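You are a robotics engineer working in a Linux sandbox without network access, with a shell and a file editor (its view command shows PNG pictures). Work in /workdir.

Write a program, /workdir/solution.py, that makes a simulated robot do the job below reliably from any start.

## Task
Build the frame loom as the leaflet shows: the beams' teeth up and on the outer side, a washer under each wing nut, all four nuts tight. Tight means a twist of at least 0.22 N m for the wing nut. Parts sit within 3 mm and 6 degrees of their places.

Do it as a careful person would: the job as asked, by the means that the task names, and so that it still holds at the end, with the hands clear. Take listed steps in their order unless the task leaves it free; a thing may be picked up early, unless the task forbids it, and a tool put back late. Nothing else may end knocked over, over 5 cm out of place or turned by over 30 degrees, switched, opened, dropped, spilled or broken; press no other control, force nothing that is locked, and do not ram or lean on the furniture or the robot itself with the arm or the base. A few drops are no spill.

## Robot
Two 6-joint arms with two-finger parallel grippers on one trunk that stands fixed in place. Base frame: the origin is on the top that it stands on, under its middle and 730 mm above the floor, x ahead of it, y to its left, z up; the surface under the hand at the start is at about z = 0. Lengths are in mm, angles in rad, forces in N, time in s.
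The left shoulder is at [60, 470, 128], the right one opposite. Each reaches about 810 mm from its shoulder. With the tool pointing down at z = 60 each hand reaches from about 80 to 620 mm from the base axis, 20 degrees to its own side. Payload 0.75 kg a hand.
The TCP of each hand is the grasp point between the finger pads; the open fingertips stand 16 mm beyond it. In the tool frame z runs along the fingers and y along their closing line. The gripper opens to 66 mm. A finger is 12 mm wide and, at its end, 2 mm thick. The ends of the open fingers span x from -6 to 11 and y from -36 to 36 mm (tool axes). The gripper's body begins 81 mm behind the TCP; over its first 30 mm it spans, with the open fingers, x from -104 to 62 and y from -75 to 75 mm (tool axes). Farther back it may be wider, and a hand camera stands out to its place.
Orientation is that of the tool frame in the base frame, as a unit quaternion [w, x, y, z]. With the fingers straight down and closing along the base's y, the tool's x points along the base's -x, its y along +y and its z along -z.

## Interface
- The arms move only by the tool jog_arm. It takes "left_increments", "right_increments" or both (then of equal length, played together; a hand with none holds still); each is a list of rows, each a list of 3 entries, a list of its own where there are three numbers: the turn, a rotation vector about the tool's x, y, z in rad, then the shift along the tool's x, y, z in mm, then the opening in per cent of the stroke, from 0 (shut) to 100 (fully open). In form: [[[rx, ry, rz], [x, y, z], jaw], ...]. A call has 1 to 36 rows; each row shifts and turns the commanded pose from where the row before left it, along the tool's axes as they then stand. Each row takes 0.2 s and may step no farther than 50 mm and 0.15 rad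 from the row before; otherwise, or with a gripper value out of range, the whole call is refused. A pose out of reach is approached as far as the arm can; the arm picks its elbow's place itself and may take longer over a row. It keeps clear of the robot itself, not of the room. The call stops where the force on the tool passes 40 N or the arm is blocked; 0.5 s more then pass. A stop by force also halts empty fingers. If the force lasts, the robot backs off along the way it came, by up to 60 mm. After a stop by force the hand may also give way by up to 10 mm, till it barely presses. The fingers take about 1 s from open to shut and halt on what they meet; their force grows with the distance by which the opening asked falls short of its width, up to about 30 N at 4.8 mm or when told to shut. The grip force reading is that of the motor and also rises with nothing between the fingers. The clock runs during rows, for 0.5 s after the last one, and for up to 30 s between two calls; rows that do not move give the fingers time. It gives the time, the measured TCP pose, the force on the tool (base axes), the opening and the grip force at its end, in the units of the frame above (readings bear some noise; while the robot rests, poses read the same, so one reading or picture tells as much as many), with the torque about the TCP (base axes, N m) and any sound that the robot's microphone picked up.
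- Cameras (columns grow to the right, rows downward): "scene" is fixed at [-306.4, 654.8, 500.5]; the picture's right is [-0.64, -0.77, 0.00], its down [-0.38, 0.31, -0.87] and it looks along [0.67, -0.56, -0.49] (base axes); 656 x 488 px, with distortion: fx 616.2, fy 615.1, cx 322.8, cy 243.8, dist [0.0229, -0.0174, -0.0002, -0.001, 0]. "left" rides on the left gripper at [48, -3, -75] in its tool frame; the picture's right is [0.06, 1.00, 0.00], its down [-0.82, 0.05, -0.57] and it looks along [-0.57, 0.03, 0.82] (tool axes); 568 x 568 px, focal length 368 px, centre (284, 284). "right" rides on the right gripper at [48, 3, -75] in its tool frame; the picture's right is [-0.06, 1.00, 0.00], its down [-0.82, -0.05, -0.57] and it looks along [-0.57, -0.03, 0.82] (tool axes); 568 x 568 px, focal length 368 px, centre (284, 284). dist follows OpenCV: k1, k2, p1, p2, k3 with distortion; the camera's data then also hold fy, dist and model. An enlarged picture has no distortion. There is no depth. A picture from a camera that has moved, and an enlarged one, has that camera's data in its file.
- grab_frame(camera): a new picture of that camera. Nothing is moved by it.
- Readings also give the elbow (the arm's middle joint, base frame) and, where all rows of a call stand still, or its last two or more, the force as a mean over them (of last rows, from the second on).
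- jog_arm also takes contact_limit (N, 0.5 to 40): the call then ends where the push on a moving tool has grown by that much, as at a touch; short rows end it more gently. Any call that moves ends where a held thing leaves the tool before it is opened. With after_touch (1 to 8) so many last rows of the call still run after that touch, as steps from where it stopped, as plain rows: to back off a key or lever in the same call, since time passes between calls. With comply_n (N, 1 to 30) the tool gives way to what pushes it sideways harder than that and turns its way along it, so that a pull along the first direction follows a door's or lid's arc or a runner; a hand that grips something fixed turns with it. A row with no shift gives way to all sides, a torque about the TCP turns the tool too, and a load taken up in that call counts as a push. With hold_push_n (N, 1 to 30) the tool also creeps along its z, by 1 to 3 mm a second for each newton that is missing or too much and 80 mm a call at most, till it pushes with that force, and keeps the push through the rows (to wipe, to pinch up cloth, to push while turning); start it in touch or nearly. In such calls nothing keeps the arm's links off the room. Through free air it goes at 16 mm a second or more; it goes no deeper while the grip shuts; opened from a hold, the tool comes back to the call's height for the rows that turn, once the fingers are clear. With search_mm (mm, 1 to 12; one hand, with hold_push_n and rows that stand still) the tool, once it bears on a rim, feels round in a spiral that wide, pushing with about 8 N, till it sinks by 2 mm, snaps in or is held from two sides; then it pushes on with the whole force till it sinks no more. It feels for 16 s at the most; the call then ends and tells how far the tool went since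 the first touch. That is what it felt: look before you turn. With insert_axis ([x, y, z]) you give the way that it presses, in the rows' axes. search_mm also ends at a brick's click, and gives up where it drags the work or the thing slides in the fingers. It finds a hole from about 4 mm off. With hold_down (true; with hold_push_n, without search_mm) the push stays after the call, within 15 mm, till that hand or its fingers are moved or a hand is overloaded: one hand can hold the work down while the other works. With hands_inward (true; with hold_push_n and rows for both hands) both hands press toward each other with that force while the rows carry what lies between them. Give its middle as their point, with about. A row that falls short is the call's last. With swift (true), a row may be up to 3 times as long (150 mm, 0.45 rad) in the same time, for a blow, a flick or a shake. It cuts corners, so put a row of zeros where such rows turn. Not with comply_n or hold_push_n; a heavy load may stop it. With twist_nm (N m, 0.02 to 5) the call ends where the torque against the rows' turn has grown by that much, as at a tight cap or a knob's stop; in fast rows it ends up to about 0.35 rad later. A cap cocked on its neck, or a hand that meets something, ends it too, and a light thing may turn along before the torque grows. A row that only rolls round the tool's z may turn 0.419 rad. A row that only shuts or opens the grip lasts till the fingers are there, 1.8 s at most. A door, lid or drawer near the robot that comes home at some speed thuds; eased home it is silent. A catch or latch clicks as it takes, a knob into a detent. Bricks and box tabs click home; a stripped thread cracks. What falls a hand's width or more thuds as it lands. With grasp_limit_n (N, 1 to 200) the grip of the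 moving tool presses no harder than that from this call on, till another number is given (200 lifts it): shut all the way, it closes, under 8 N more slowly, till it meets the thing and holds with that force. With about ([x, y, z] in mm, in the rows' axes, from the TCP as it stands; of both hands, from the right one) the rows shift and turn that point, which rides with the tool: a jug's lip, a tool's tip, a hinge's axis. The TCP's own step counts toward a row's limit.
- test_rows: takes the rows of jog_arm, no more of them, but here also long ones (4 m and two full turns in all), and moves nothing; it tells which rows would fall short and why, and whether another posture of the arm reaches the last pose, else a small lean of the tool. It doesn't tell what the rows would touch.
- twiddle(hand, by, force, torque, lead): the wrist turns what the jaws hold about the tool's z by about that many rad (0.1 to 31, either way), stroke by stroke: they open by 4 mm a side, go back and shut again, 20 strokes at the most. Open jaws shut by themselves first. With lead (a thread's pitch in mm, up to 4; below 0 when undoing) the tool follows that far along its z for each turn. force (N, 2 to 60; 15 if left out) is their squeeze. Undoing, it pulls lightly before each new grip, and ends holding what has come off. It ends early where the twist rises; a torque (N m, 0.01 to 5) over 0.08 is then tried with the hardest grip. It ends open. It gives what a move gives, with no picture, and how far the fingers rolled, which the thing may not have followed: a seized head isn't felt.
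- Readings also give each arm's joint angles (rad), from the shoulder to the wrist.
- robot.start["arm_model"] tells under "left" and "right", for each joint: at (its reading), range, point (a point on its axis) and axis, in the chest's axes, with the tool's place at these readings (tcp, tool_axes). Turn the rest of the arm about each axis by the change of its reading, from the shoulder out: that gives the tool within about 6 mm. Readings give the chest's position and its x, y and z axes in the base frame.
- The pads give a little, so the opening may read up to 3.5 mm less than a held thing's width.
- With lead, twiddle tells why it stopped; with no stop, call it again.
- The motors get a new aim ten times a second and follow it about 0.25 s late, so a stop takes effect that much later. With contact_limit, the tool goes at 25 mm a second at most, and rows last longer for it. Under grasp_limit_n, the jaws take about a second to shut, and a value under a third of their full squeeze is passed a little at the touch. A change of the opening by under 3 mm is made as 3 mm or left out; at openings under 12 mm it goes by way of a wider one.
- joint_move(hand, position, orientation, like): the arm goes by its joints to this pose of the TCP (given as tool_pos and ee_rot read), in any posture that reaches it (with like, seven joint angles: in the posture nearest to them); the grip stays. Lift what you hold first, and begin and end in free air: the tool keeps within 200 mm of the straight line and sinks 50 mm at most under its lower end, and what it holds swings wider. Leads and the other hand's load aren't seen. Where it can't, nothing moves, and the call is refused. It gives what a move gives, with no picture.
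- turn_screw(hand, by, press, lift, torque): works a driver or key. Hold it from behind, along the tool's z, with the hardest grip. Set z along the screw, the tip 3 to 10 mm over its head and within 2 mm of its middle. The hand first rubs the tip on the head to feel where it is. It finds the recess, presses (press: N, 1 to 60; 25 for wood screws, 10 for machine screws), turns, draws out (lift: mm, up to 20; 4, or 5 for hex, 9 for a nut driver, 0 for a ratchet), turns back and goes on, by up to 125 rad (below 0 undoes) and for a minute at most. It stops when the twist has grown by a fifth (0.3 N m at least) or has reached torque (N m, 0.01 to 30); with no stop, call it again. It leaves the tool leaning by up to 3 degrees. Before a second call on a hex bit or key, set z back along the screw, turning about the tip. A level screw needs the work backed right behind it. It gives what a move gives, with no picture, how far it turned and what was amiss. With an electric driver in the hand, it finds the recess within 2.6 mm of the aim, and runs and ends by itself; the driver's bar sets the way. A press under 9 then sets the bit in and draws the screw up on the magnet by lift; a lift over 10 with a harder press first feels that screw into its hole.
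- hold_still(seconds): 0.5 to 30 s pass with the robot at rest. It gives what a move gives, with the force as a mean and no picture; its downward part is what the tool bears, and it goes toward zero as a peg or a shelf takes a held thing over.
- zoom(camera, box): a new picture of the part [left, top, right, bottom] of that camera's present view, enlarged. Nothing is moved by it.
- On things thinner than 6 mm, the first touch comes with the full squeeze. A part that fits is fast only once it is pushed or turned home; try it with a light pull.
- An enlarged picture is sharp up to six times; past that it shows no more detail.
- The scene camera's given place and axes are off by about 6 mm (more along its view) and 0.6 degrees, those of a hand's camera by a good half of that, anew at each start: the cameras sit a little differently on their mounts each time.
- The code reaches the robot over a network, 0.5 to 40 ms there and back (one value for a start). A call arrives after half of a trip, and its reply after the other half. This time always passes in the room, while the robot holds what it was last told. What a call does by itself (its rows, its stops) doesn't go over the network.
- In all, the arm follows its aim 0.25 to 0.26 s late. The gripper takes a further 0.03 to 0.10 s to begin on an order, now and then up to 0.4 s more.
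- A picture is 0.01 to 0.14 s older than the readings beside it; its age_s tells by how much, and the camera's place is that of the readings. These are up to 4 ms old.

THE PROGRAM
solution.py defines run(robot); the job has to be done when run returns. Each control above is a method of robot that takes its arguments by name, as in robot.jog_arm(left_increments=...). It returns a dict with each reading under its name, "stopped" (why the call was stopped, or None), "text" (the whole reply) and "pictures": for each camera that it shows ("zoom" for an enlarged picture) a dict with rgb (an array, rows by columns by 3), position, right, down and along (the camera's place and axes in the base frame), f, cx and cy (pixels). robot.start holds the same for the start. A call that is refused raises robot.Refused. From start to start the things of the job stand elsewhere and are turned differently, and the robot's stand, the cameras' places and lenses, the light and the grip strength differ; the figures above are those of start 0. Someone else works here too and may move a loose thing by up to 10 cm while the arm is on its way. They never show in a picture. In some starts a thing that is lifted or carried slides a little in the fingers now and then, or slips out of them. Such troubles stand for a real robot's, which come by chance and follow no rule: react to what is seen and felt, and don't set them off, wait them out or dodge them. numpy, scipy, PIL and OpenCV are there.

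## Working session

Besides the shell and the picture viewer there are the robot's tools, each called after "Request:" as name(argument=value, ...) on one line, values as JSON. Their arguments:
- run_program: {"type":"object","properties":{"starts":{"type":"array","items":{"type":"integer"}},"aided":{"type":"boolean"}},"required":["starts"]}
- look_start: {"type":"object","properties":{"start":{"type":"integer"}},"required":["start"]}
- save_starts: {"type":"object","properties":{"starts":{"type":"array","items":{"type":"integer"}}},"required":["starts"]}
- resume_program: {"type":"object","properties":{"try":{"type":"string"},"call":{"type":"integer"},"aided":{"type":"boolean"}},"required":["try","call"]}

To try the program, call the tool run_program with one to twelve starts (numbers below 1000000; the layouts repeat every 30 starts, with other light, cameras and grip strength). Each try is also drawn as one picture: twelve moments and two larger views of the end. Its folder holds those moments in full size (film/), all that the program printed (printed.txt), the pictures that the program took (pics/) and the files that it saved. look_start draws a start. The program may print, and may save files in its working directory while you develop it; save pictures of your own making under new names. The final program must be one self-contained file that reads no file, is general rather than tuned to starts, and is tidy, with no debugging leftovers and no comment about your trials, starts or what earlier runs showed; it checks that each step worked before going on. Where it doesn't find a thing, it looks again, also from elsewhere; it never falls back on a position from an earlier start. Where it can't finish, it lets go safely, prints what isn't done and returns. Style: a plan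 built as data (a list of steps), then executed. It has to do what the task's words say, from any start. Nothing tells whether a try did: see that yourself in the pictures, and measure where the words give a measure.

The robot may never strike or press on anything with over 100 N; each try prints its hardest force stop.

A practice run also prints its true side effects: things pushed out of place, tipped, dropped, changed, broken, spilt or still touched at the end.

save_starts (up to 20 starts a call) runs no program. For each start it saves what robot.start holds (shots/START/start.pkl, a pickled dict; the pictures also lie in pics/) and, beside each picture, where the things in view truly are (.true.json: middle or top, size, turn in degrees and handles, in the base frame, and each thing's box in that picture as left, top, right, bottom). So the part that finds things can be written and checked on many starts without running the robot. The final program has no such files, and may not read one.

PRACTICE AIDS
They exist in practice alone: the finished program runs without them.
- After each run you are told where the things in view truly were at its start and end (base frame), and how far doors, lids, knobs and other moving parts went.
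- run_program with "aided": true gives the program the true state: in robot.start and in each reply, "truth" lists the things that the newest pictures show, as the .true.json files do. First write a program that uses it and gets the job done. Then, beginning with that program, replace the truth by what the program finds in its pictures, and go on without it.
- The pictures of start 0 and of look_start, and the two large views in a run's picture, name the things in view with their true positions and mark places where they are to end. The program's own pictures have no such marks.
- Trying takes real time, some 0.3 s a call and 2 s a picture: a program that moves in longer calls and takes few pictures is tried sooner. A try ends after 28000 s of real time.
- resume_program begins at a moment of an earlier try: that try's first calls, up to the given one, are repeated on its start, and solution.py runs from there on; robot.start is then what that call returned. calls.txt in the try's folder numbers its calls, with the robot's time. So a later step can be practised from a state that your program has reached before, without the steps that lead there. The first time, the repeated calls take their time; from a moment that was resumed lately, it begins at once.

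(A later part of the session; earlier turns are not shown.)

Request:
run_program(starts=[9,18,27,28,29,1,3,6])

```text
start 9: the program ran to its end; ended at 592 s after 476 calls; force stops 0; side effects: none; picture: runs/027_start9/film.png
truly, at the start (base frame, mm): loom frame middle [404.0, 103.0, 23.0], turned -93.0 degrees; warp beam middle [379.0, 294.0, 12.0], turned -92.0 degrees; warp beam middle [407.0, 374.0, 12.0], turned -88.0 degrees; washer middle [296.0, -119.0, 17.0], turned 87.0 degrees; washer middle [340.0, -121.0, 17.0], turned 87.0 degrees; washer middle [384.0, -123.0, 17.0], turned 87.0 degrees; washer middle [428.0, -126.0, 17.0], turned 87.0 degrees; heddle block middle [166.0, 201.0, 20.0], turned 33.0 degrees; heddle block middle [193.0, 37.0, 20.0], turned -93.0 degrees; heddle bar middle [392.0, 486.0, 12.0], turned -96.0 degrees; lease stick middle [243.0, 198.0, 5.0], turned 2.0 degrees; wing nut middle [264.0, 93.0, 6.0], turned 9.0 degrees; wing nut middle [194.0, -88.0, 7.0], turned -17.0 degrees; wing nut middle [532.0, -190.0, 7.0], turned -7.0 degrees; parts board middle [361.0, -154.0, 8.0], turned -93.0 degrees; leaflet middle [632.0, 87.0, 133.0], turned -91.0 degrees
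truly, at the end (base frame, mm): loom frame middle [381.0, 257.0, 23.0], turned -95.0 degrees; warp beam middle [391.0, 387.0, 32.0], turned 85.0 degrees; warp beam middle [369.0, 129.0, 32.0], turned -95.0 degrees; washer middle [296.0, -119.0, 17.0], turned 87.0 degrees; washer middle [340.0, -121.0, 17.0], turned 87.0 degrees; washer middle [384.0, -123.0, 17.0], turned 87.0 degrees; washer middle [428.0, -126.0, 17.0], turned 87.0 degrees; heddle block middle [294.0, 240.0, 40.0], turned 85.0 degrees; heddle block middle [463.0, 225.0, 40.0], turned 85.0 degrees; heddle bar middle [414.0, 351.0, 30.0], turned 88.0 degrees; lease stick middle [386.0, 317.0, 25.0], turned 85.0 degrees; wing nut middle [191.0, 113.0, 7.0], turned -24.0 degrees; wing nut middle [392.0, -197.0, 15.0], turned -69.0 degrees; wing nut middle [194.0, -88.0, 7.0], turned -17.0 degrees; wing nut middle [532.0, -190.0, 7.0], turned -7.0 degrees; kit box left lid wing middle [259.0, -546.0, 2.0], turned to 0.0 degrees (shut 90.0, open 0.0)
truly, parts that move: kit box left lid wing turns from 90 (shut) to 0 (open) degrees: 0 at the start, 0 to 0 on the way, 0 at the end; kit box lid turns from 90 (shut) to 0 (open) degrees: 0 at the start, 0 to 0 on the way, 0 at the end; kit box lid flap turns from 90 (shut) to 0 (open) degrees: 0 at the start, 0 to 0 on the way, 0 at the end
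second warp beam: chaos
heddle block 2: chaos
heddle block 2: chaos
heddle bar: chaos
heddle bar: the heddle bar is not where it was
heddle bar: the heddle bar is not where it was
heddle bar: the heddle bar is not where it was
heddle bar: the heddle bar is not where it was
heddle bar: the heddle bar is not where it was
heddle bar: the heddle bar is not where it was
heddle bar: the heddle bar is not where it was
heddle bar: the heddle bar is not where it was
heddle bar: the heddle bar is not where it was
heddle bar: the heddle bar is not where it was
heddle bar: the heddle bar is not where it was
FAILED heddle bar

start 18: the program ran to its end; ended at 455 s after 395 calls; force stops 0; side effects: none; picture: runs/027_start18/film.png
truly, at the start (base frame, mm): loom frame middle [397.0, 94.0, 23.0], turned -98.0 degrees; warp beam middle [343.0, 337.0, 12.0], turned -97.0 degrees; warp beam middle [490.0, 397.0, 12.0], turned 179.0 degrees; washer middle [277.0, -125.0, 17.0], turned 84.0 degrees; washer middle [321.0, -130.0, 17.0], turned 84.0 degrees; washer middle [365.0, -135.0, 17.0], turned 84.0 degrees; washer middle [409.0, -139.0, 17.0], turned 84.0 degrees; heddle block middle [163.0, -26.0, 20.0], turned -22.0 degrees; heddle block middle [228.0, 25.0, 20.0], turned -176.0 degrees; heddle bar middle [313.0, 472.0, 12.0], turned 75.0 degrees; lease stick middle [205.0, 189.0, 5.0], turned -4.0 degrees; wing nut middle [571.0, -198.0, 7.0], turned -62.0 degrees; wing nut middle [197.0, 93.0, 16.0], turned -140.0 degrees; wing nut middle [447.0, -288.0, 7.0], turned -35.0 degrees; wing nut middle [529.0, -274.0, 7.0], turned -30.0 degrees; parts board middle [339.0, -164.0, 8.0], turned -96.0 degrees
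truly, at the end (base frame, mm): loom frame middle [365.0, 251.0, 23.0], turned -87.0 degrees; warp beam middle [358.0, 380.0, 32.0], turned 94.0 degrees; warp beam middle [373.0, 121.0, 32.0], turned -87.0 degrees; washer middle [277.0, -125.0, 17.0], turned 84.0 degrees; washer middle [321.0, -130.0, 17.0], turned 84.0 degrees; washer middle [365.0, -135.0, 17.0], turned 84.0 degrees; washer middle [409.0, -139.0, 17.0], turned 84.0 degrees; heddle block middle [163.0, -26.0, 20.0], turned -22.0 degrees; heddle block middle [228.0, 25.0, 20.0], turned -176.0 degrees; heddle bar middle [313.0, 472.0, 12.0], turned 75.0 degrees; lease stick middle [362.0, 307.0, 35.0], turned 93.0 degrees; wing nut middle [571.0, -198.0, 7.0], turned -62.0 degrees; wing nut middle [203.0, 77.0, 9.0], turned 132.0 degrees; wing nut middle [447.0, -288.0, 7.0], turned -35.0 degrees; wing nut middle [529.0, -274.0, 7.0], turned -30.0 degrees; kit box left lid wing middle [259.0, -546.0, 2.0], turned to 0.0 degrees (shut 90.0, open 0.0)
truly, parts that move: kit box lid flap turns from 90 (shut) to 0 (open) degrees: 0 at the start, 0 to 0 on the way, 0 at the end; kit box left lid wing turns from 90 (shut) to 0 (open) degrees: 0 at the start, 0 to 0 on the way, 0 at the end
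frame within reach: stopped in row 2 (left hand): the held thing left the tool; the commanded pose is now the measured one
frame within reach: chaos
second warp beam: the warp beam does not lie well in the hand
lease stick: chaos
lease stick: the lease stick is not where it was
lease stick: the lease stick is not where it was
lease stick: the lease stick is not where it was
lease stick: the lease stick is not where it was
lease stick: the lease stick is not where it was
lease stick: the lease stick is not where it was
lease stick: the lease stick is not where it was
lease stick: the lease stick is not where it was
lease stick: the lease stick is not where it was
lease stick: the lease stick is not where it was
lease stick: the lease stick is not where it was
FAILED lease stick

start 27: the program ran to its end; ended at 328 s after 263 calls; force stops 0; side effects: none; picture: runs/027_start27/film.png
truly, at the start (base frame, mm): loom frame middle [405.0, 107.0, 23.0], turned -93.0 degrees; warp beam middle [382.0, 308.0, 12.0], turned -87.0 degrees; warp beam middle [417.0, 385.0, 12.0], turned -90.0 degrees; washer middle [352.0, -124.0, 17.0], turned 82.0 degrees; washer middle [395.0, -129.0, 17.0], turned 82.0 degrees; washer middle [439.0, -135.0, 17.0], turned 82.0 degrees; washer middle [482.0, -141.0, 17.0], turned 82.0 degrees; heddle block middle [206.0, 43.0, 20.0], turned 151.0 degrees; heddle block middle [269.0, -185.0, 20.0], turned -4.0 degrees; heddle bar middle [397.0, 479.0, 12.0], turned 68.0 degrees; lease stick middle [123.0, 131.0, 5.0], turned 110.0 degrees; wing nut middle [143.0, -99.0, 7.0], turned 27.0 degrees; wing nut middle [204.0, -24.0, 7.0], turned -51.0 degrees; wing nut middle [420.0, -268.0, 7.0], turned 178.0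 degrees; wing nut middle [283.0, -87.0, 7.0], turned 158.0 degrees; parts board middle [413.0, -164.0, 8.0], turned -98.0 degrees
truly, at the end (base frame, mm): loom frame middle [345.0, 215.0, 23.0], turned -93.0 degrees; warp beam middle [352.0, 345.0, 32.0], turned 87.0 degrees; warp beam middle [337.0, 86.0, 32.0], turned -94.0 degrees; washer middle [352.0, -124.0, 17.0], turned 82.0 degrees; washer middle [395.0, -129.0, 17.0], turned 82.0 degrees; washer middle [439.0, -135.0, 17.0], turned 82.0 degrees; washer middle [482.0, -141.0, 17.0], turned 82.0 degrees; heddle block middle [206.0, 43.0, 20.0], turned 151.0 degrees; heddle block middle [269.0, -185.0, 20.0], turned -4.0 degrees; heddle bar middle [397.0, 479.0, 12.0], turned 68.0 degrees; lease stick middle [347.0, 291.0, 25.0], turned 86.0 degrees; wing nut middle [143.0, -99.0, 7.0], turned 27.0 degrees; wing nut middle [204.0, -24.0, 7.0], turned -51.0 degrees; wing nut middle [420.0, -268.0, 7.0], turned 178.0 degrees; wing nut middle [283.0, -87.0, 7.0], turned 158.0 degrees; kit box left lid wing middle [259.0, -546.0, 2.0], turned to 0.0 degrees (shut 90.0, open 0.0)
truly, parts that move: kit box left lid wing turns from 90 (shut) to 0 (open) degrees: 0 at the start, 0 to 0 on the way, 0 at the end; kit box lid flap turns from 90 (shut) to 0 (open) degrees: 0 at the start, 0 to 0 on the way, 0 at the end
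first warp beam: chaos
frame within reach: chaos
lease stick: chaos
lease stick: no lease stick can be taken
lease stick: no lease stick can be taken
lease stick: no lease stick can be taken
lease stick: the lease stick is not where it was
lease stick: no lease stick can be taken
lease stick: no lease stick can be taken
lease stick: the lease stick is not where it was
lease stick: no lease stick can be taken
lease stick: no lease stick can be taken
lease stick: the lease stick is not where it was
lease stick: the lease stick is not where it was
FAILED lease stick

start 28: the program ran to its end; ended at 555 s after 442 calls; force stops 0; side effects: none; picture: runs/027_start28/film.png
truly, at the start (base frame, mm): loom frame middle [401.0, 101.0, 23.0], turned -95.0 degrees; warp beam middle [359.0, 303.0, 12.0], turned -91.0 degrees; warp beam middle [525.0, 375.0, 12.0], turned -81.0 degrees; washer middle [331.0, -137.0, 17.0], turned 94.0 degrees; washer middle [375.0, -135.0, 17.0], turned 94.0 degrees; washer middle [419.0, -132.0, 17.0], turned 94.0 degrees; washer middle [463.0, -129.0, 17.0], turned 94.0 degrees; heddle block middle [166.0, -24.0, 20.0], turned 33.0 degrees; heddle block middle [273.0, -280.0, 20.0], turned 83.0 degrees; heddle bar middle [362.0, 455.0, 12.0], turned -79.0 degrees; lease stick middle [173.0, 162.0, 5.0], turned 84.0 degrees; wing nut middle [306.0, -183.0, 7.0], turned -153.0 degrees; wing nut middle [177.0, -121.0, 7.0], turned -141.0 degrees; wing nut middle [524.0, -205.0, 7.0], turned -101.0 degrees; wing nut middle [205.0, -238.0, 7.0], turned 58.0 degrees; parts board middle [399.0, -165.0, 8.0], turned -86.0 degrees
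truly, at the end (base frame, mm): loom frame middle [333.0, 191.0, 23.0], turned -107.0 degrees; warp beam middle [371.0, 315.0, 32.0], turned 73.0 degrees; warp beam middle [295.0, 66.0, 32.0], turned -107.0 degrees; washer middle [331.0, -137.0, 17.0], turned 94.0 degrees; washer middle [375.0, -135.0, 17.0], turned 94.0 degrees; washer middle [419.0, -132.0, 17.0], turned 94.0 degrees; washer middle [463.0, -129.0, 17.0], turned 94.0 degrees; heddle block middle [181.0, -4.0, 20.0], turned -142.0 degrees; heddle block middle [273.0, -280.0, 20.0], turned 83.0 degrees; heddle bar middle [362.0, 455.0, 12.0], turned -79.0 degrees; lease stick middle [351.0, 248.0, 25.0], turned 73.0 degrees; wing nut middle [306.0, -183.0, 7.0], turned -153.0 degrees; wing nut middle [177.0, -121.0, 7.0], turned -141.0 degrees; wing nut middle [524.0, -205.0, 7.0], turned -101.0 degrees; wing nut middle [205.0, -238.0, 7.0], turned 58.0 degrees; kit box left lid wing middle [260.0, -546.0, 2.0], turned to 0.0 degrees (shut 90.0, open 0.0)
truly, parts that move: kit box lid flap turns from 90 (shut) to 0 (open) degrees: 0 at the start, 0 to 0 on the way, 0 at the end; kit box left lid wing turns from 90 (shut) to 0 (open) degrees: 0 at the start, 0 to 0 on the way, 0 at the end
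first warp beam: chaos
first warp beam: the warp beam is not where it was
first warp beam: chaos
frame within reach: chaos
heddle block 1: chaos
heddle block 1: the fingers missed the heddle block
heddle block 1: the fingers missed the heddle block
heddle block 1: the fingers missed the heddle block
heddle block 1: the fingers missed the heddle block
heddle block 1: the fingers missed the heddle block
heddle block 1: the fingers missed the heddle block
heddle block 1: the fingers missed the heddle block
heddle block 1: the fingers missed the heddle block
heddle block 1: the fingers missed the heddle block
heddle block 1: the fingers missed the heddle block
heddle block 1: the fingers missed the heddle block
FAILED heddle block 1

start 29: the program ran to its end; ended at 566 s after 439 calls; force stops 0; side effects: none; picture: runs/027_start29/film.png
truly, at the start (base frame, mm): loom frame middle [382.0, 93.0, 23.0], turned -95.0 degrees; warp beam middle [390.0, 290.0, 12.0], turned -88.0 degrees; warp beam middle [378.0, 483.0, 12.0], turned -84.0 degrees; washer middle [296.0, -143.0, 17.0], turned 101.0 degrees; washer middle [339.0, -134.0, 17.0], turned 101.0 degrees; washer middle [382.0, -125.0, 17.0], turned 101.0 degrees; washer middle [425.0, -117.0, 17.0], turned 101.0 degrees; heddle block middle [89.0, 57.0, 20.0], turned 166.0 degrees; heddle block middle [184.0, -157.0, 20.0], turned -61.0 degrees; heddle bar middle [390.0, 355.0, 12.0], turned 95.0 degrees; lease stick middle [130.0, 182.0, 5.0], turned -107.0 degrees; wing nut middle [223.0, 57.0, 7.0], turned 135.0 degrees; wing nut middle [438.0, -284.0, 7.0], turned 72.0 degrees; wing nut middle [573.0, -179.0, 7.0], turned 18.0 degrees; wing nut middle [232.0, -18.0, 7.0],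 turned -107.0 degrees; parts board middle [367.0, -161.0, 8.0], turned -79.0 degrees
truly, at the end (base frame, mm): loom frame middle [362.0, 219.0, 23.0], turned -95.0 degrees; warp beam middle [374.0, 348.0, 32.0], turned 85.0 degrees; warp beam middle [349.0, 89.0, 32.0], turned -95.0 degrees; washer middle [296.0, -143.0, 17.0], turned 101.0 degrees; washer middle [339.0, -134.0, 17.0], turned 101.0 degrees; washer middle [382.0, -125.0, 17.0], turned 101.0 degrees; washer middle [425.0, -117.0, 17.0], turned 101.0 degrees; heddle block middle [275.0, 201.0, 40.0], turned -95.0 degrees; heddle block middle [444.0, 185.0, 40.0], turned 85.0 degrees; heddle bar middle [358.0, 194.0, 52.0], turned 85.0 degrees; lease stick middle [329.0, 281.0, 28.0], turned -96.0 degrees; wing nut middle [223.0, 57.0, 7.0], turned 135.0 degrees; wing nut middle [438.0, -284.0, 7.0], turned 72.0 degrees; wing nut middle [573.0, -179.0, 7.0], turned 18.0 degrees; wing nut middle [232.0, -18.0, 7.0], turned -107.0 degrees; kit box left lid wing middle [260.0, -546.0, 2.0], turned to 0.0 degrees (shut 90.0, open 0.0)
truly, parts that move: kit box left lid wing turns from 90 (shut) to 0 (open) degrees: 0 at the start, 0 to 0 on the way, 0 at the end; kit box lid flap turns from 90 (shut) to 0 (open) degrees: 0 at the start, 0 to 0 on the way, 0 at the end
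second warp beam: chaos
second warp beam: the warp beam is not where it was
second warp beam: the warp beam is not where it was
lease stick: chaos
lease stick: the lease stick is not where it was
heddle block 1: chaos
heddle block 2: chaos

start 1: the program ran to its end; ended at 355 s after 232 calls; force stops 0; side effects: none; picture: runs/027_start1/film.png
truly, at the start (base frame, mm): loom frame middle [372.0, 112.0, 23.0], turned -94.0 degrees; warp beam middle [399.0, 312.0, 12.0], turned -87.0 degrees; warp beam middle [502.0, 377.0, 12.0], turned 83.0 degrees; washer middle [344.0, -128.0, 17.0], turned 90.0 degrees; washer middle [388.0, -128.0, 17.0], turned 90.0 degrees; washer middle [432.0, -128.0, 17.0], turned 90.0 degrees; washer middle [476.0, -128.0, 17.0], turned 90.0 degrees; heddle block middle [202.0, -67.0, 20.0], turned 84.0 degrees; heddle block middle [199.0, 16.0, 20.0], turned -13.0 degrees; heddle bar middle [358.0, 476.0, 12.0], turned 66.0 degrees; lease stick middle [122.0, 204.0, 5.0], turned 164.0 degrees; wing nut middle [296.0, -125.0, 7.0], turned -48.0 degrees; wing nut middle [389.0, -75.0, 7.0], turned 178.0 degrees; wing nut middle [254.0, -219.0, 7.0], turned 10.0 degrees; parts board middle [410.0, -160.0, 8.0], turned -90.0 degrees; leaflet middle [635.0, 98.0, 133.0], turned -91.0 degrees
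truly, at the end (base frame, mm): loom frame middle [341.0, 197.0, 23.0], turned -94.0 degrees; warp beam middle [352.0, 327.0, 32.0], turned 86.0 degrees; warp beam middle [522.0, 175.0, 9.0], turned -179.0 degrees; heddle block middle [199.0, 16.0, 20.0], turned -13.0 degrees; heddle bar middle [358.0, 476.0, 12.0], turned 66.0 degrees; lease stick middle [122.0, 204.0, 5.0], turned 164.0 degrees; kit box left lid wing middle [259.0, -546.0, 2.0], turned to 0.0 degrees (shut 90.0, open 0.0); kit box lid flap middle [370.0, -458.0, 2.0], turned to 0.0 degrees (shut 90.0, open 0.0); kit box lid middle [370.0, -549.0, 2.0], turned to 0.0 degrees (shut 90.0, open 0.0); kit box left back ear middle [249.0, -646.0, 2.0], turned to 0.0 degrees (shut 90.0, open 0.0); kit box back wall middle [370.0, -645.0, 2.0], turned to -0.0 degrees (shut 90.0, open 0.0); kit box right lid wing middle [481.0, -546.0, 2.0], turned to 0.0 degrees (shut 90.0, open 0.0); kit box left side middle [249.0, -747.0, 2.0], turned to 0.0 degrees (shut 90.0, open 0.0); kit box right back ear middle [491.0, -646.0, 2.0], turned to 0.0 degrees (shut 90.0, open 0.0); kit box middle [370.0, -747.0, 2.0], turned 0.0 degrees; parts board middle [410.0, -160.0, 8.0], turned -90.0 degrees
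truly, parts that move: kit box lid flap turns from 90 (shut) to 0 (open) degrees: 0 at the start, 0 to 0 on the way, 0 at the end; kit box lid turns from 90 (shut) to 0 (open) degrees: 0 at the start, 0 to 0 on the way, 0 at the end; kit box left lid wing turns from 90 (shut) to 0 (open) degrees: 0 at the start, 0 to 0 on the way, 0 at the end; kit box left back ear turns from 90 (shut) to 0 (open) degrees: 0 at the start, 0 to 0 on the way, 0 at the end; kit box back wall turns from 90 (shut) to 0 (open) degrees: -0 at the start, -0 to -0 on the way, -0 at the end; kit box right lid wing turns from 90 (shut) to 0 (open) degrees: 0 at the start, 0 to 0 on the way, 0 at the end; kit box left side turns from 90 (shut) to 0 (open) degrees: 0 at the start, 0 to 0 on the way, 0 at the end; kit box right back ear turns from 90 (shut) to 0 (open) degrees: 0 at the start, 0 to 0 on the way, 0 at the end
first warp beam: chaos
second warp beam: chaos
second warp beam: no warp beam can be taken
second warp beam: the warp beam is not where it was
second warp beam: the warp beam is not where it was
second warp beam: no warp beam can be taken
second warp beam: the warp beam is not where it was
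second warp beam: the warp beam is not where it was
second warp beam: no warp beam can be taken
second warp beam: the warp beam is not where it was
second warp beam: the warp beam is not where it was
second warp beam: no warp beam can be taken
second warp beam: the warp beam is not where it was
FAILED second warp beam

start 3: the program ran to its end; ended at 321 s after 253 calls; force stops 0; side effects: none; picture: runs/027_start3/film.png
truly, at the start (base frame, mm): loom frame middle [382.0, 146.0, 23.0], turned 91.0 degrees; warp beam middle [419.0, 359.0, 12.0], turned -93.0 degrees; warp beam middle [453.0, 432.0, 12.0], turned -88.0 degrees; washer middle [344.0, -78.0, 17.0], turned 90.0 degrees; washer middle [388.0, -78.0, 17.0], turned 90.0 degrees; washer middle [432.0, -78.0, 17.0], turned 90.0 degrees; washer middle [476.0, -78.0, 17.0], turned 90.0 degrees; heddle block middle [195.0, 66.0, 20.0], turned 38.0 degrees; heddle block middle [141.0, -48.0, 20.0], turned -164.0 degrees; heddle bar middle [366.0, 518.0, 12.0], turned 97.0 degrees; lease stick middle [172.0, 228.0, 5.0], turned 41.0 degrees; wing nut middle [285.0, -110.0, 7.0], turned 116.0 degrees; wing nut middle [239.0, -208.0, 7.0], turned 6.0 degrees; wing nut middle [533.0, -174.0, 7.0], turned -149.0 degrees; wing nut middle [290.0, -175.0, 7.0], turned 98.0 degrees; parts board middle [410.0, -110.0, 8.0], turned -90.0 degrees
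truly, at the end (base frame, mm): loom frame middle [360.0, 233.0, 23.0], turned 90.0 degrees; warp beam middle [359.0, 363.0, 32.0], turned 90.0 degrees; warp beam middle [360.0, 103.0, 32.0], turned -90.0 degrees; washer middle [344.0, -78.0, 17.0], turned 90.0 degrees; washer middle [388.0, -78.0, 17.0], turned 90.0 degrees; washer middle [432.0, -78.0, 17.0], turned 90.0 degrees; washer middle [476.0, -78.0, 17.0], turned 90.0 degrees; heddle block middle [195.0, 66.0, 20.0], turned 38.0 degrees; heddle block middle [141.0, -48.0, 20.0], turned -164.0 degrees; heddle bar middle [366.0, 518.0, 12.0], turned 97.0 degrees; lease stick middle [360.0, 156.0, 25.0], turned 90.0 degrees; wing nut middle [285.0, -110.0, 7.0], turned 116.0 degrees; wing nut middle [239.0, -208.0, 7.0], turned 6.0 degrees; wing nut middle [533.0, -174.0, 7.0], turned -149.0 degrees; wing nut middle [290.0, -175.0, 7.0], turned 98.0 degrees; kit box left lid wing middle [259.0, -496.0, 2.0], turned to 0.0 degrees (shut 90.0, open 0.0)
truly, parts that move: kit box left lid wing turns from 90 (shut) to 0 (open) degrees: 0 at the start, 0 to 0 on the way, 0 at the end; kit box lid flap turns from 90 (shut) to 0 (open) degrees: 0 at the start, 0 to 0 on the way, 0 at the end
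lease stick: chaos
lease stick: no lease stick can be taken
lease stick: no lease stick can be taken
lease stick: no lease stick can be taken
lease stick: the lease stick is not where it was
lease stick: no lease stick can be taken
lease stick: no lease stick can be taken
lease stick: the lease stick is not where it was
lease stick: no lease stick can be taken
lease stick: no lease stick can be taken
lease stick: the lease stick is not where it was
lease stick: no lease stick can be taken
FAILED lease stick

start 6: the program ran to its end; ended at 740 s after 577 calls; force stops 0; side effects: none; picture: runs/027_start6/film.png
truly, at the start (base frame, mm): loom frame middle [353.0, 128.0, 23.0], turned -96.0 degrees; warp beam middle [372.0, 321.0, 12.0], turned -90.0 degrees; warp beam middle [390.0, 371.0, 12.0], turned -90.0 degrees; washer middle [344.0, -129.0, 17.0], turned 87.0 degrees; washer middle [388.0, -132.0, 17.0], turned 87.0 degrees; washer middle [431.0, -134.0, 17.0], turned 87.0 degrees; washer middle [475.0, -136.0, 17.0], turned 87.0 degrees; heddle block middle [225.0, -263.0, 20.0], turned -5.0 degrees; heddle block middle [254.0, -83.0, 20.0], turned -156.0 degrees; heddle bar middle [462.0, 443.0, 12.0], turned 89.0 degrees; lease stick middle [116.0, 188.0, 5.0], turned -152.0 degrees; wing nut middle [146.0, -10.0, 7.0], turned 76.0 degrees; wing nut middle [185.0, 51.0, 7.0], turned -80.0 degrees; wing nut middle [299.0, -242.0, 7.0], turned 53.0 degrees; wing nut middle [363.0, -271.0, 7.0], turned 160.0 degrees; parts board middle [408.0, -165.0, 8.0], turned -93.0 degrees
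truly, at the end (base frame, mm): loom frame middle [306.0, 175.0, 23.0], turned -96.0 degrees; warp beam middle [320.0, 304.0, 32.0], turned 84.0 degrees; warp beam middle [292.0, 46.0, 32.0], turned -96.0 degrees; washer middle [344.0, -129.0, 17.0], turned 87.0 degrees; washer middle [388.0, -132.0, 17.0], turned 87.0 degrees; washer middle [431.0, -134.0, 17.0], turned 87.0 degrees; washer middle [475.0, -136.0, 17.0], turned 87.0 degrees; heddle block middle [219.0, 158.0, 40.0], turned 84.0 degrees; heddle block middle [388.0, 141.0, 40.0], turned 84.0 degrees; heddle bar middle [302.0, 150.0, 52.0], turned 85.0 degrees; lease stick middle [313.0, 235.0, 25.0], turned 84.0 degrees; wing nut middle [146.0, -10.0, 7.0], turned 76.0 degrees; wing nut middle [139.0, 51.0, 7.0], turned -108.0 degrees; wing nut middle [299.0, -242.0, 7.0], turned 53.0 degrees; wing nut middle [363.0, -271.0, 7.0], turned 160.0 degrees; kit box left lid wing middle [259.0, -546.0, 2.0], turned to 0.0 degrees (shut 90.0, open 0.0)
truly, parts that move: kit box lid flap turns from 90 (shut) to 0 (open) degrees: 0 at the start, 0 to 0 on the way, 0 at the end; kit box left lid wing turns from 90 (shut) to 0 (open) degrees: 0 at the start, 0 to 0 on the way, 0 at the end
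second warp beam: the warp beam is not where it was
second warp beam: chaos
lease stick: chaos
heddle block 1: stopped in row 4 (right hand): the held thing left the tool; the commanded pose is now the measured one
heddle block 1: chaos
heddle block 1: the heddle block is not where it was
heddle block 1: the heddle block is not where it was
heddle block 1: chaos
heddle block 1: there is no room to take the heddle block
```

```bash
cd /workdir; f(){ grep -v "creep\|travel\|doubt wing\|ALIGN" runs/027_start$1/log.txt | awk "/$2/,0" | cut -c1-150 | head -$3; echo; }; f 29 "STEP lease" 32;  f 9 "CHAOS heddle bar" 14; f 18 "CHAOS lease" 12; f 27 "CHAOS lease" 14; f 28 "CHAOS heddle" 16; f 1 "STEP second" 20
```

```text
222 t307 STEP lease stick
225 t310 fit lease stick share 1.00 252 [-0.59 -0.08 0.16 -0.00 -0.00 0.00]
230 t316 grip error (0.3 -0.9 -0.5|0.3 0.4 0.1)
231 t317 opening 18.80 20
233 t321 CHAOS lease stick (196.1 193.9 61.1|0.2 0.6 127.2)
234 t322 TROUBLE lease stick chaos 
240 t328 found lease stick [3.18 -4.20 -1.72 0.01 -0.02 0.03]
243 t332 fit lease stick share 0.44 100 [-2.35 2.73 0.00 -0.00 -0.00 1.58]
245 t333 found lease stick [21.56 23.51 16.03 0.04 -0.07 0.03]
245 t333 TROUBLE lease stick the lease stick is not where it was 
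251 t338 fit lease stick share 0.78 203 [3.04 2.48 0.57 0.28 -0.18 -0.08]
256 t344 grip error (-0.2 0.2 0.8|-0.3 -0.1 0.4)
257 t345 opening 18.80 20
262 t350 fit lease stick share 0.73 162 [4.18 -0.80 -0.38 -0.10 -1.25 0.08]
262 t350 in hand (-1.7 -0.4 16.7|124.0 123.9 7.0)
263 t350 fit frame share 0.98 81 [1.82 -0.85 -0.09 -0.04 -0.07 -0.05]
269 t358 PECK lease stick (0, 0) 4.21 [0.90 -0.60 3.00]
270 t359 HOME 0 -1.52 [0.40 -0.30 2.70]
275 t363 fit frame share 0.98 197 [-0.44 0.36 0.79 -0.04 -0.05 0.04]
275 t363 fit lease stick share 0.45 103 [0.21 -0.30 0.01 0.02 0.06 0.53]
275 t363 CONFIRM lease stick False (0.0 0.0 0.0|0.0 0.0 0.0) 20.00
278 t366 fit frame share 0.88 284 [-0.24 0.28 0.27 0.14 0.08 0.07]
278 t366 fit lease stick share 0.63 81 [-0.04 0.05 -0.01 -0.05 0.07 1.42]
278 t366 CONFIRM lease stick True (0.0 0.0 -0.0|0.1 0.1 1.4) 20.00
278 t366 SAVED 12 cpu 12 rss 200
278 t366 STEP heddle block 1
278 t366 MOVE heddle block left [89.01 57.23 19.92] -> (294.0 18.0 0.0|0.0 -0.0 166.6)
281 t369 fit heddle block share 0.97 324 [0.22 -0.20 0.68 0.06 0.07 -0.22]
286 t375 grip error (0.6 0.5 0.9|-0.3 0.1 0.0)
287 t376 opening 18.80 20
292 t380 fit heddle block share 0.84 202 [-0.24 0.11 0.18 -0.29 0.17 -0.03]
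292 t380 in hand (-1.8 0.1 25.7|-177.0 -0.1 -31.1)

398 t518 CHAOS heddle bar (419.5 383.0 71.9|-0.6 -0.1 84.7)
399 t519 TROUBLE heddle bar chaos 
405 t524 found heddle bar [0.15 -33.56 7.83 -0.05 -0.04 0.07]
405 t524 MOVE heddle bar left [419.29 351.58 20.52] -> (438.0 450.0 0.0|0.0 -0.0 88.8)
408 t527 fit heddle bar share 0.33 93 [0.05 1.11 5.28 2.33 2.71 0.05]
410 t528 TROUBLE heddle bar the heddle bar is not where it was 
419 t537 found heddle bar [-43.62 -189.02 -8.53 0.05 0.05 -0.06]
422 t542 fit heddle bar share 0.54 81 [-0.13 -1.58 0.02 0.00 -0.00 -0.05]
424 t542 found heddle bar [-1.82 -1.66 -0.01 0.00 0.00 -0.00]
424 t542 TROUBLE heddle bar the heddle bar is not where it was 
427 t546 fit heddle bar share 0.00 0 [0.00 0.00 0.00 0.00 0.00 0.00]
429 t546 found heddle bar [-80.02 108.30 -0.01 -0.00 -0.00 1.57]
429 t546 TROUBLE heddle bar the heddle bar is not where it was 
432 t550 fit heddle bar share 0.47 100 [0.62 2.00 0.06 0.01 -0.01 -0.04]

266 t346 CHAOS lease stick (367.0 305.8 49.2|0.1 -0.5 -87.1)
267 t347 TROUBLE lease stick chaos 
273 t353 found lease stick [16.00 -4.98 -0.61 0.01 -0.00 -3.14]
276 t355 fit lease stick share 0.47 92 [-0.16 2.96 0.00 0.00 0.00 0.04]
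278 t356 TROUBLE lease stick the lease stick is not where it was 
284 t362 found lease stick [-1.55 0.58 0.22 0.01 0.00 -0.00]
287 t365 fit lease stick share 0.47 92 [-0.07 1.33 -0.00 -0.00 -0.00 0.07]
289 t365 TROUBLE lease stick the lease stick is not where it was 
295 t371 found lease stick [-0.06 0.16 0.03 0.00 0.00 -0.00]
298 t374 fit lease stick share 0.46 91 [-0.07 1.34 -0.00 -0.00 -0.00 0.06]
300 t374 TROUBLE lease stick the lease stick is not where it was 
306 t380 found lease stick [0.28 -0.27 -0.05 -0.00 -0.00 0.00]

214 t280 CHAOS lease stick (352.2 289.7 60.8|0.2 1.3 85.9)
215 t281 TROUBLE lease stick chaos 
221 t286 found lease stick [-2.21 -2.69 -1.34 0.01 -0.01 0.00]
224 t287 fit lease stick share 0.97 106 [0.24 0.28 0.01 0.00 0.00 0.01]
224 t287 TROUBLE lease stick no lease stick can be taken 
227 t290 fit lease stick share 0.96 104 [-0.01 4.95 0.04 -0.00 -0.00 -0.05]
227 t290 TROUBLE lease stick no lease stick can be taken 
230 t294 fit lease stick share 0.97 86 [0.18 2.48 0.04 -0.00 0.00 0.02]
230 t294 TROUBLE lease stick no lease stick can be taken 
233 t298 fit lease stick share 0.07 8 [0.28 -0.02 -0.00 0.00 0.00 -0.01]
235 t299 found lease stick [-0.41 -7.70 -0.10 0.00 0.00 0.00]
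235 t299 TROUBLE lease stick the lease stick is not where it was 
238 t302 fit lease stick share 0.96 104 [0.21 5.28 0.04 -0.00 0.00 -0.00]
238 t302 TROUBLE lease stick no lease stick can be taken 

287 t359 CHAOS heddle block (212.4 69.4 72.2|-0.6 0.5 130.1)
288 t360 TROUBLE heddle block 1 chaos 
300 t370 found heddle block [-29.77 -70.19 30.03 -0.16 -0.02 1.57]
303 t378 fit heddle block share 0.71 302 [-0.70 -0.51 0.94 -4.78 1.57 -0.59]
308 t384 grip error (0.3 -0.8 0.7|0.1 0.3 0.1)
309 t385 opening 0.00 20
311 t388 TROUBLE heddle block 1 the fingers missed the heddle block 
316 t395 fit heddle block share 0.68 282 [0.91 -0.18 0.46 1.74 -1.81 -0.12]
321 t401 grip error (0.0 0.9 0.6|-0.1 0.1 0.0)
322 t402 opening 0.00 20
324 t404 TROUBLE heddle block 1 the fingers missed the heddle block 
329 t411 fit heddle block share 0.70 287 [-0.35 -0.42 -1.03 -1.48 0.31 -0.28]
334 t417 grip error (0.7 -1.8 2.5|0.3 0.6 0.1)
335 t418 opening 0.00 20
337 t420 TROUBLE heddle block 1 the fingers missed the heddle block 
342 t427 fit heddle block share 0.65 290 [1.17 -1.02 1.47 0.95 -0.39 -0.62]

152 t215 STEP second warp beam
157 t221 fit warp beam share 0.88 371 [0.09 0.05 0.03 -0.15 -0.01 0.03]
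162 t227 grip error (0.2 -0.7 0.1|0.1 0.2 -0.2)
163 t228 opening 28.90 30
165 t234 CHAOS warp beam (444.2 196.1 142.6|0.4 0.2 -10.2)
166 t235 TROUBLE second warp beam chaos 
172 t240 found warp beam [69.98 -18.96 3.70 0.02 0.31 0.20]
175 t245 fit warp beam share 0.71 97 [0.44 -0.14 -0.57 0.37 -0.32 0.07]
175 t245 TROUBLE second warp beam no warp beam can be taken 
179 t256 fit warp beam share 0.53 252 [-0.81 0.34 0.51 -0.21 -0.17 -0.07]
181 t257 found warp beam [-0.62 0.33 0.12 -0.01 0.00 -0.00]
181 t257 TROUBLE second warp beam the warp beam is not where it was 
184 t259 fit warp beam share 0.55 228 [0.69 -0.59 -0.83 -0.16 0.07 -0.17]
186 t260 found warp beam [1.57 -1.82 -2.30 -0.01 -0.02 -0.01]
186 t260 TROUBLE second warp beam the warp beam is not where it was 
189 t269 fit warp beam share 0.65 106 [-0.68 1.44 0.63 0.68 0.85 0.31]
189 t269 TROUBLE second warp beam no warp beam can be taken 
193 t279 fit warp beam share 0.54 258 [-1.00 0.50 1.87 -0.03 0.20 -0.05]
195 t280 found warp beam [-0.83 0.49 1.28 -0.01 0.00 -0.00]
195 t280 TROUBLE second warp beam the warp beam is not where it was 
```

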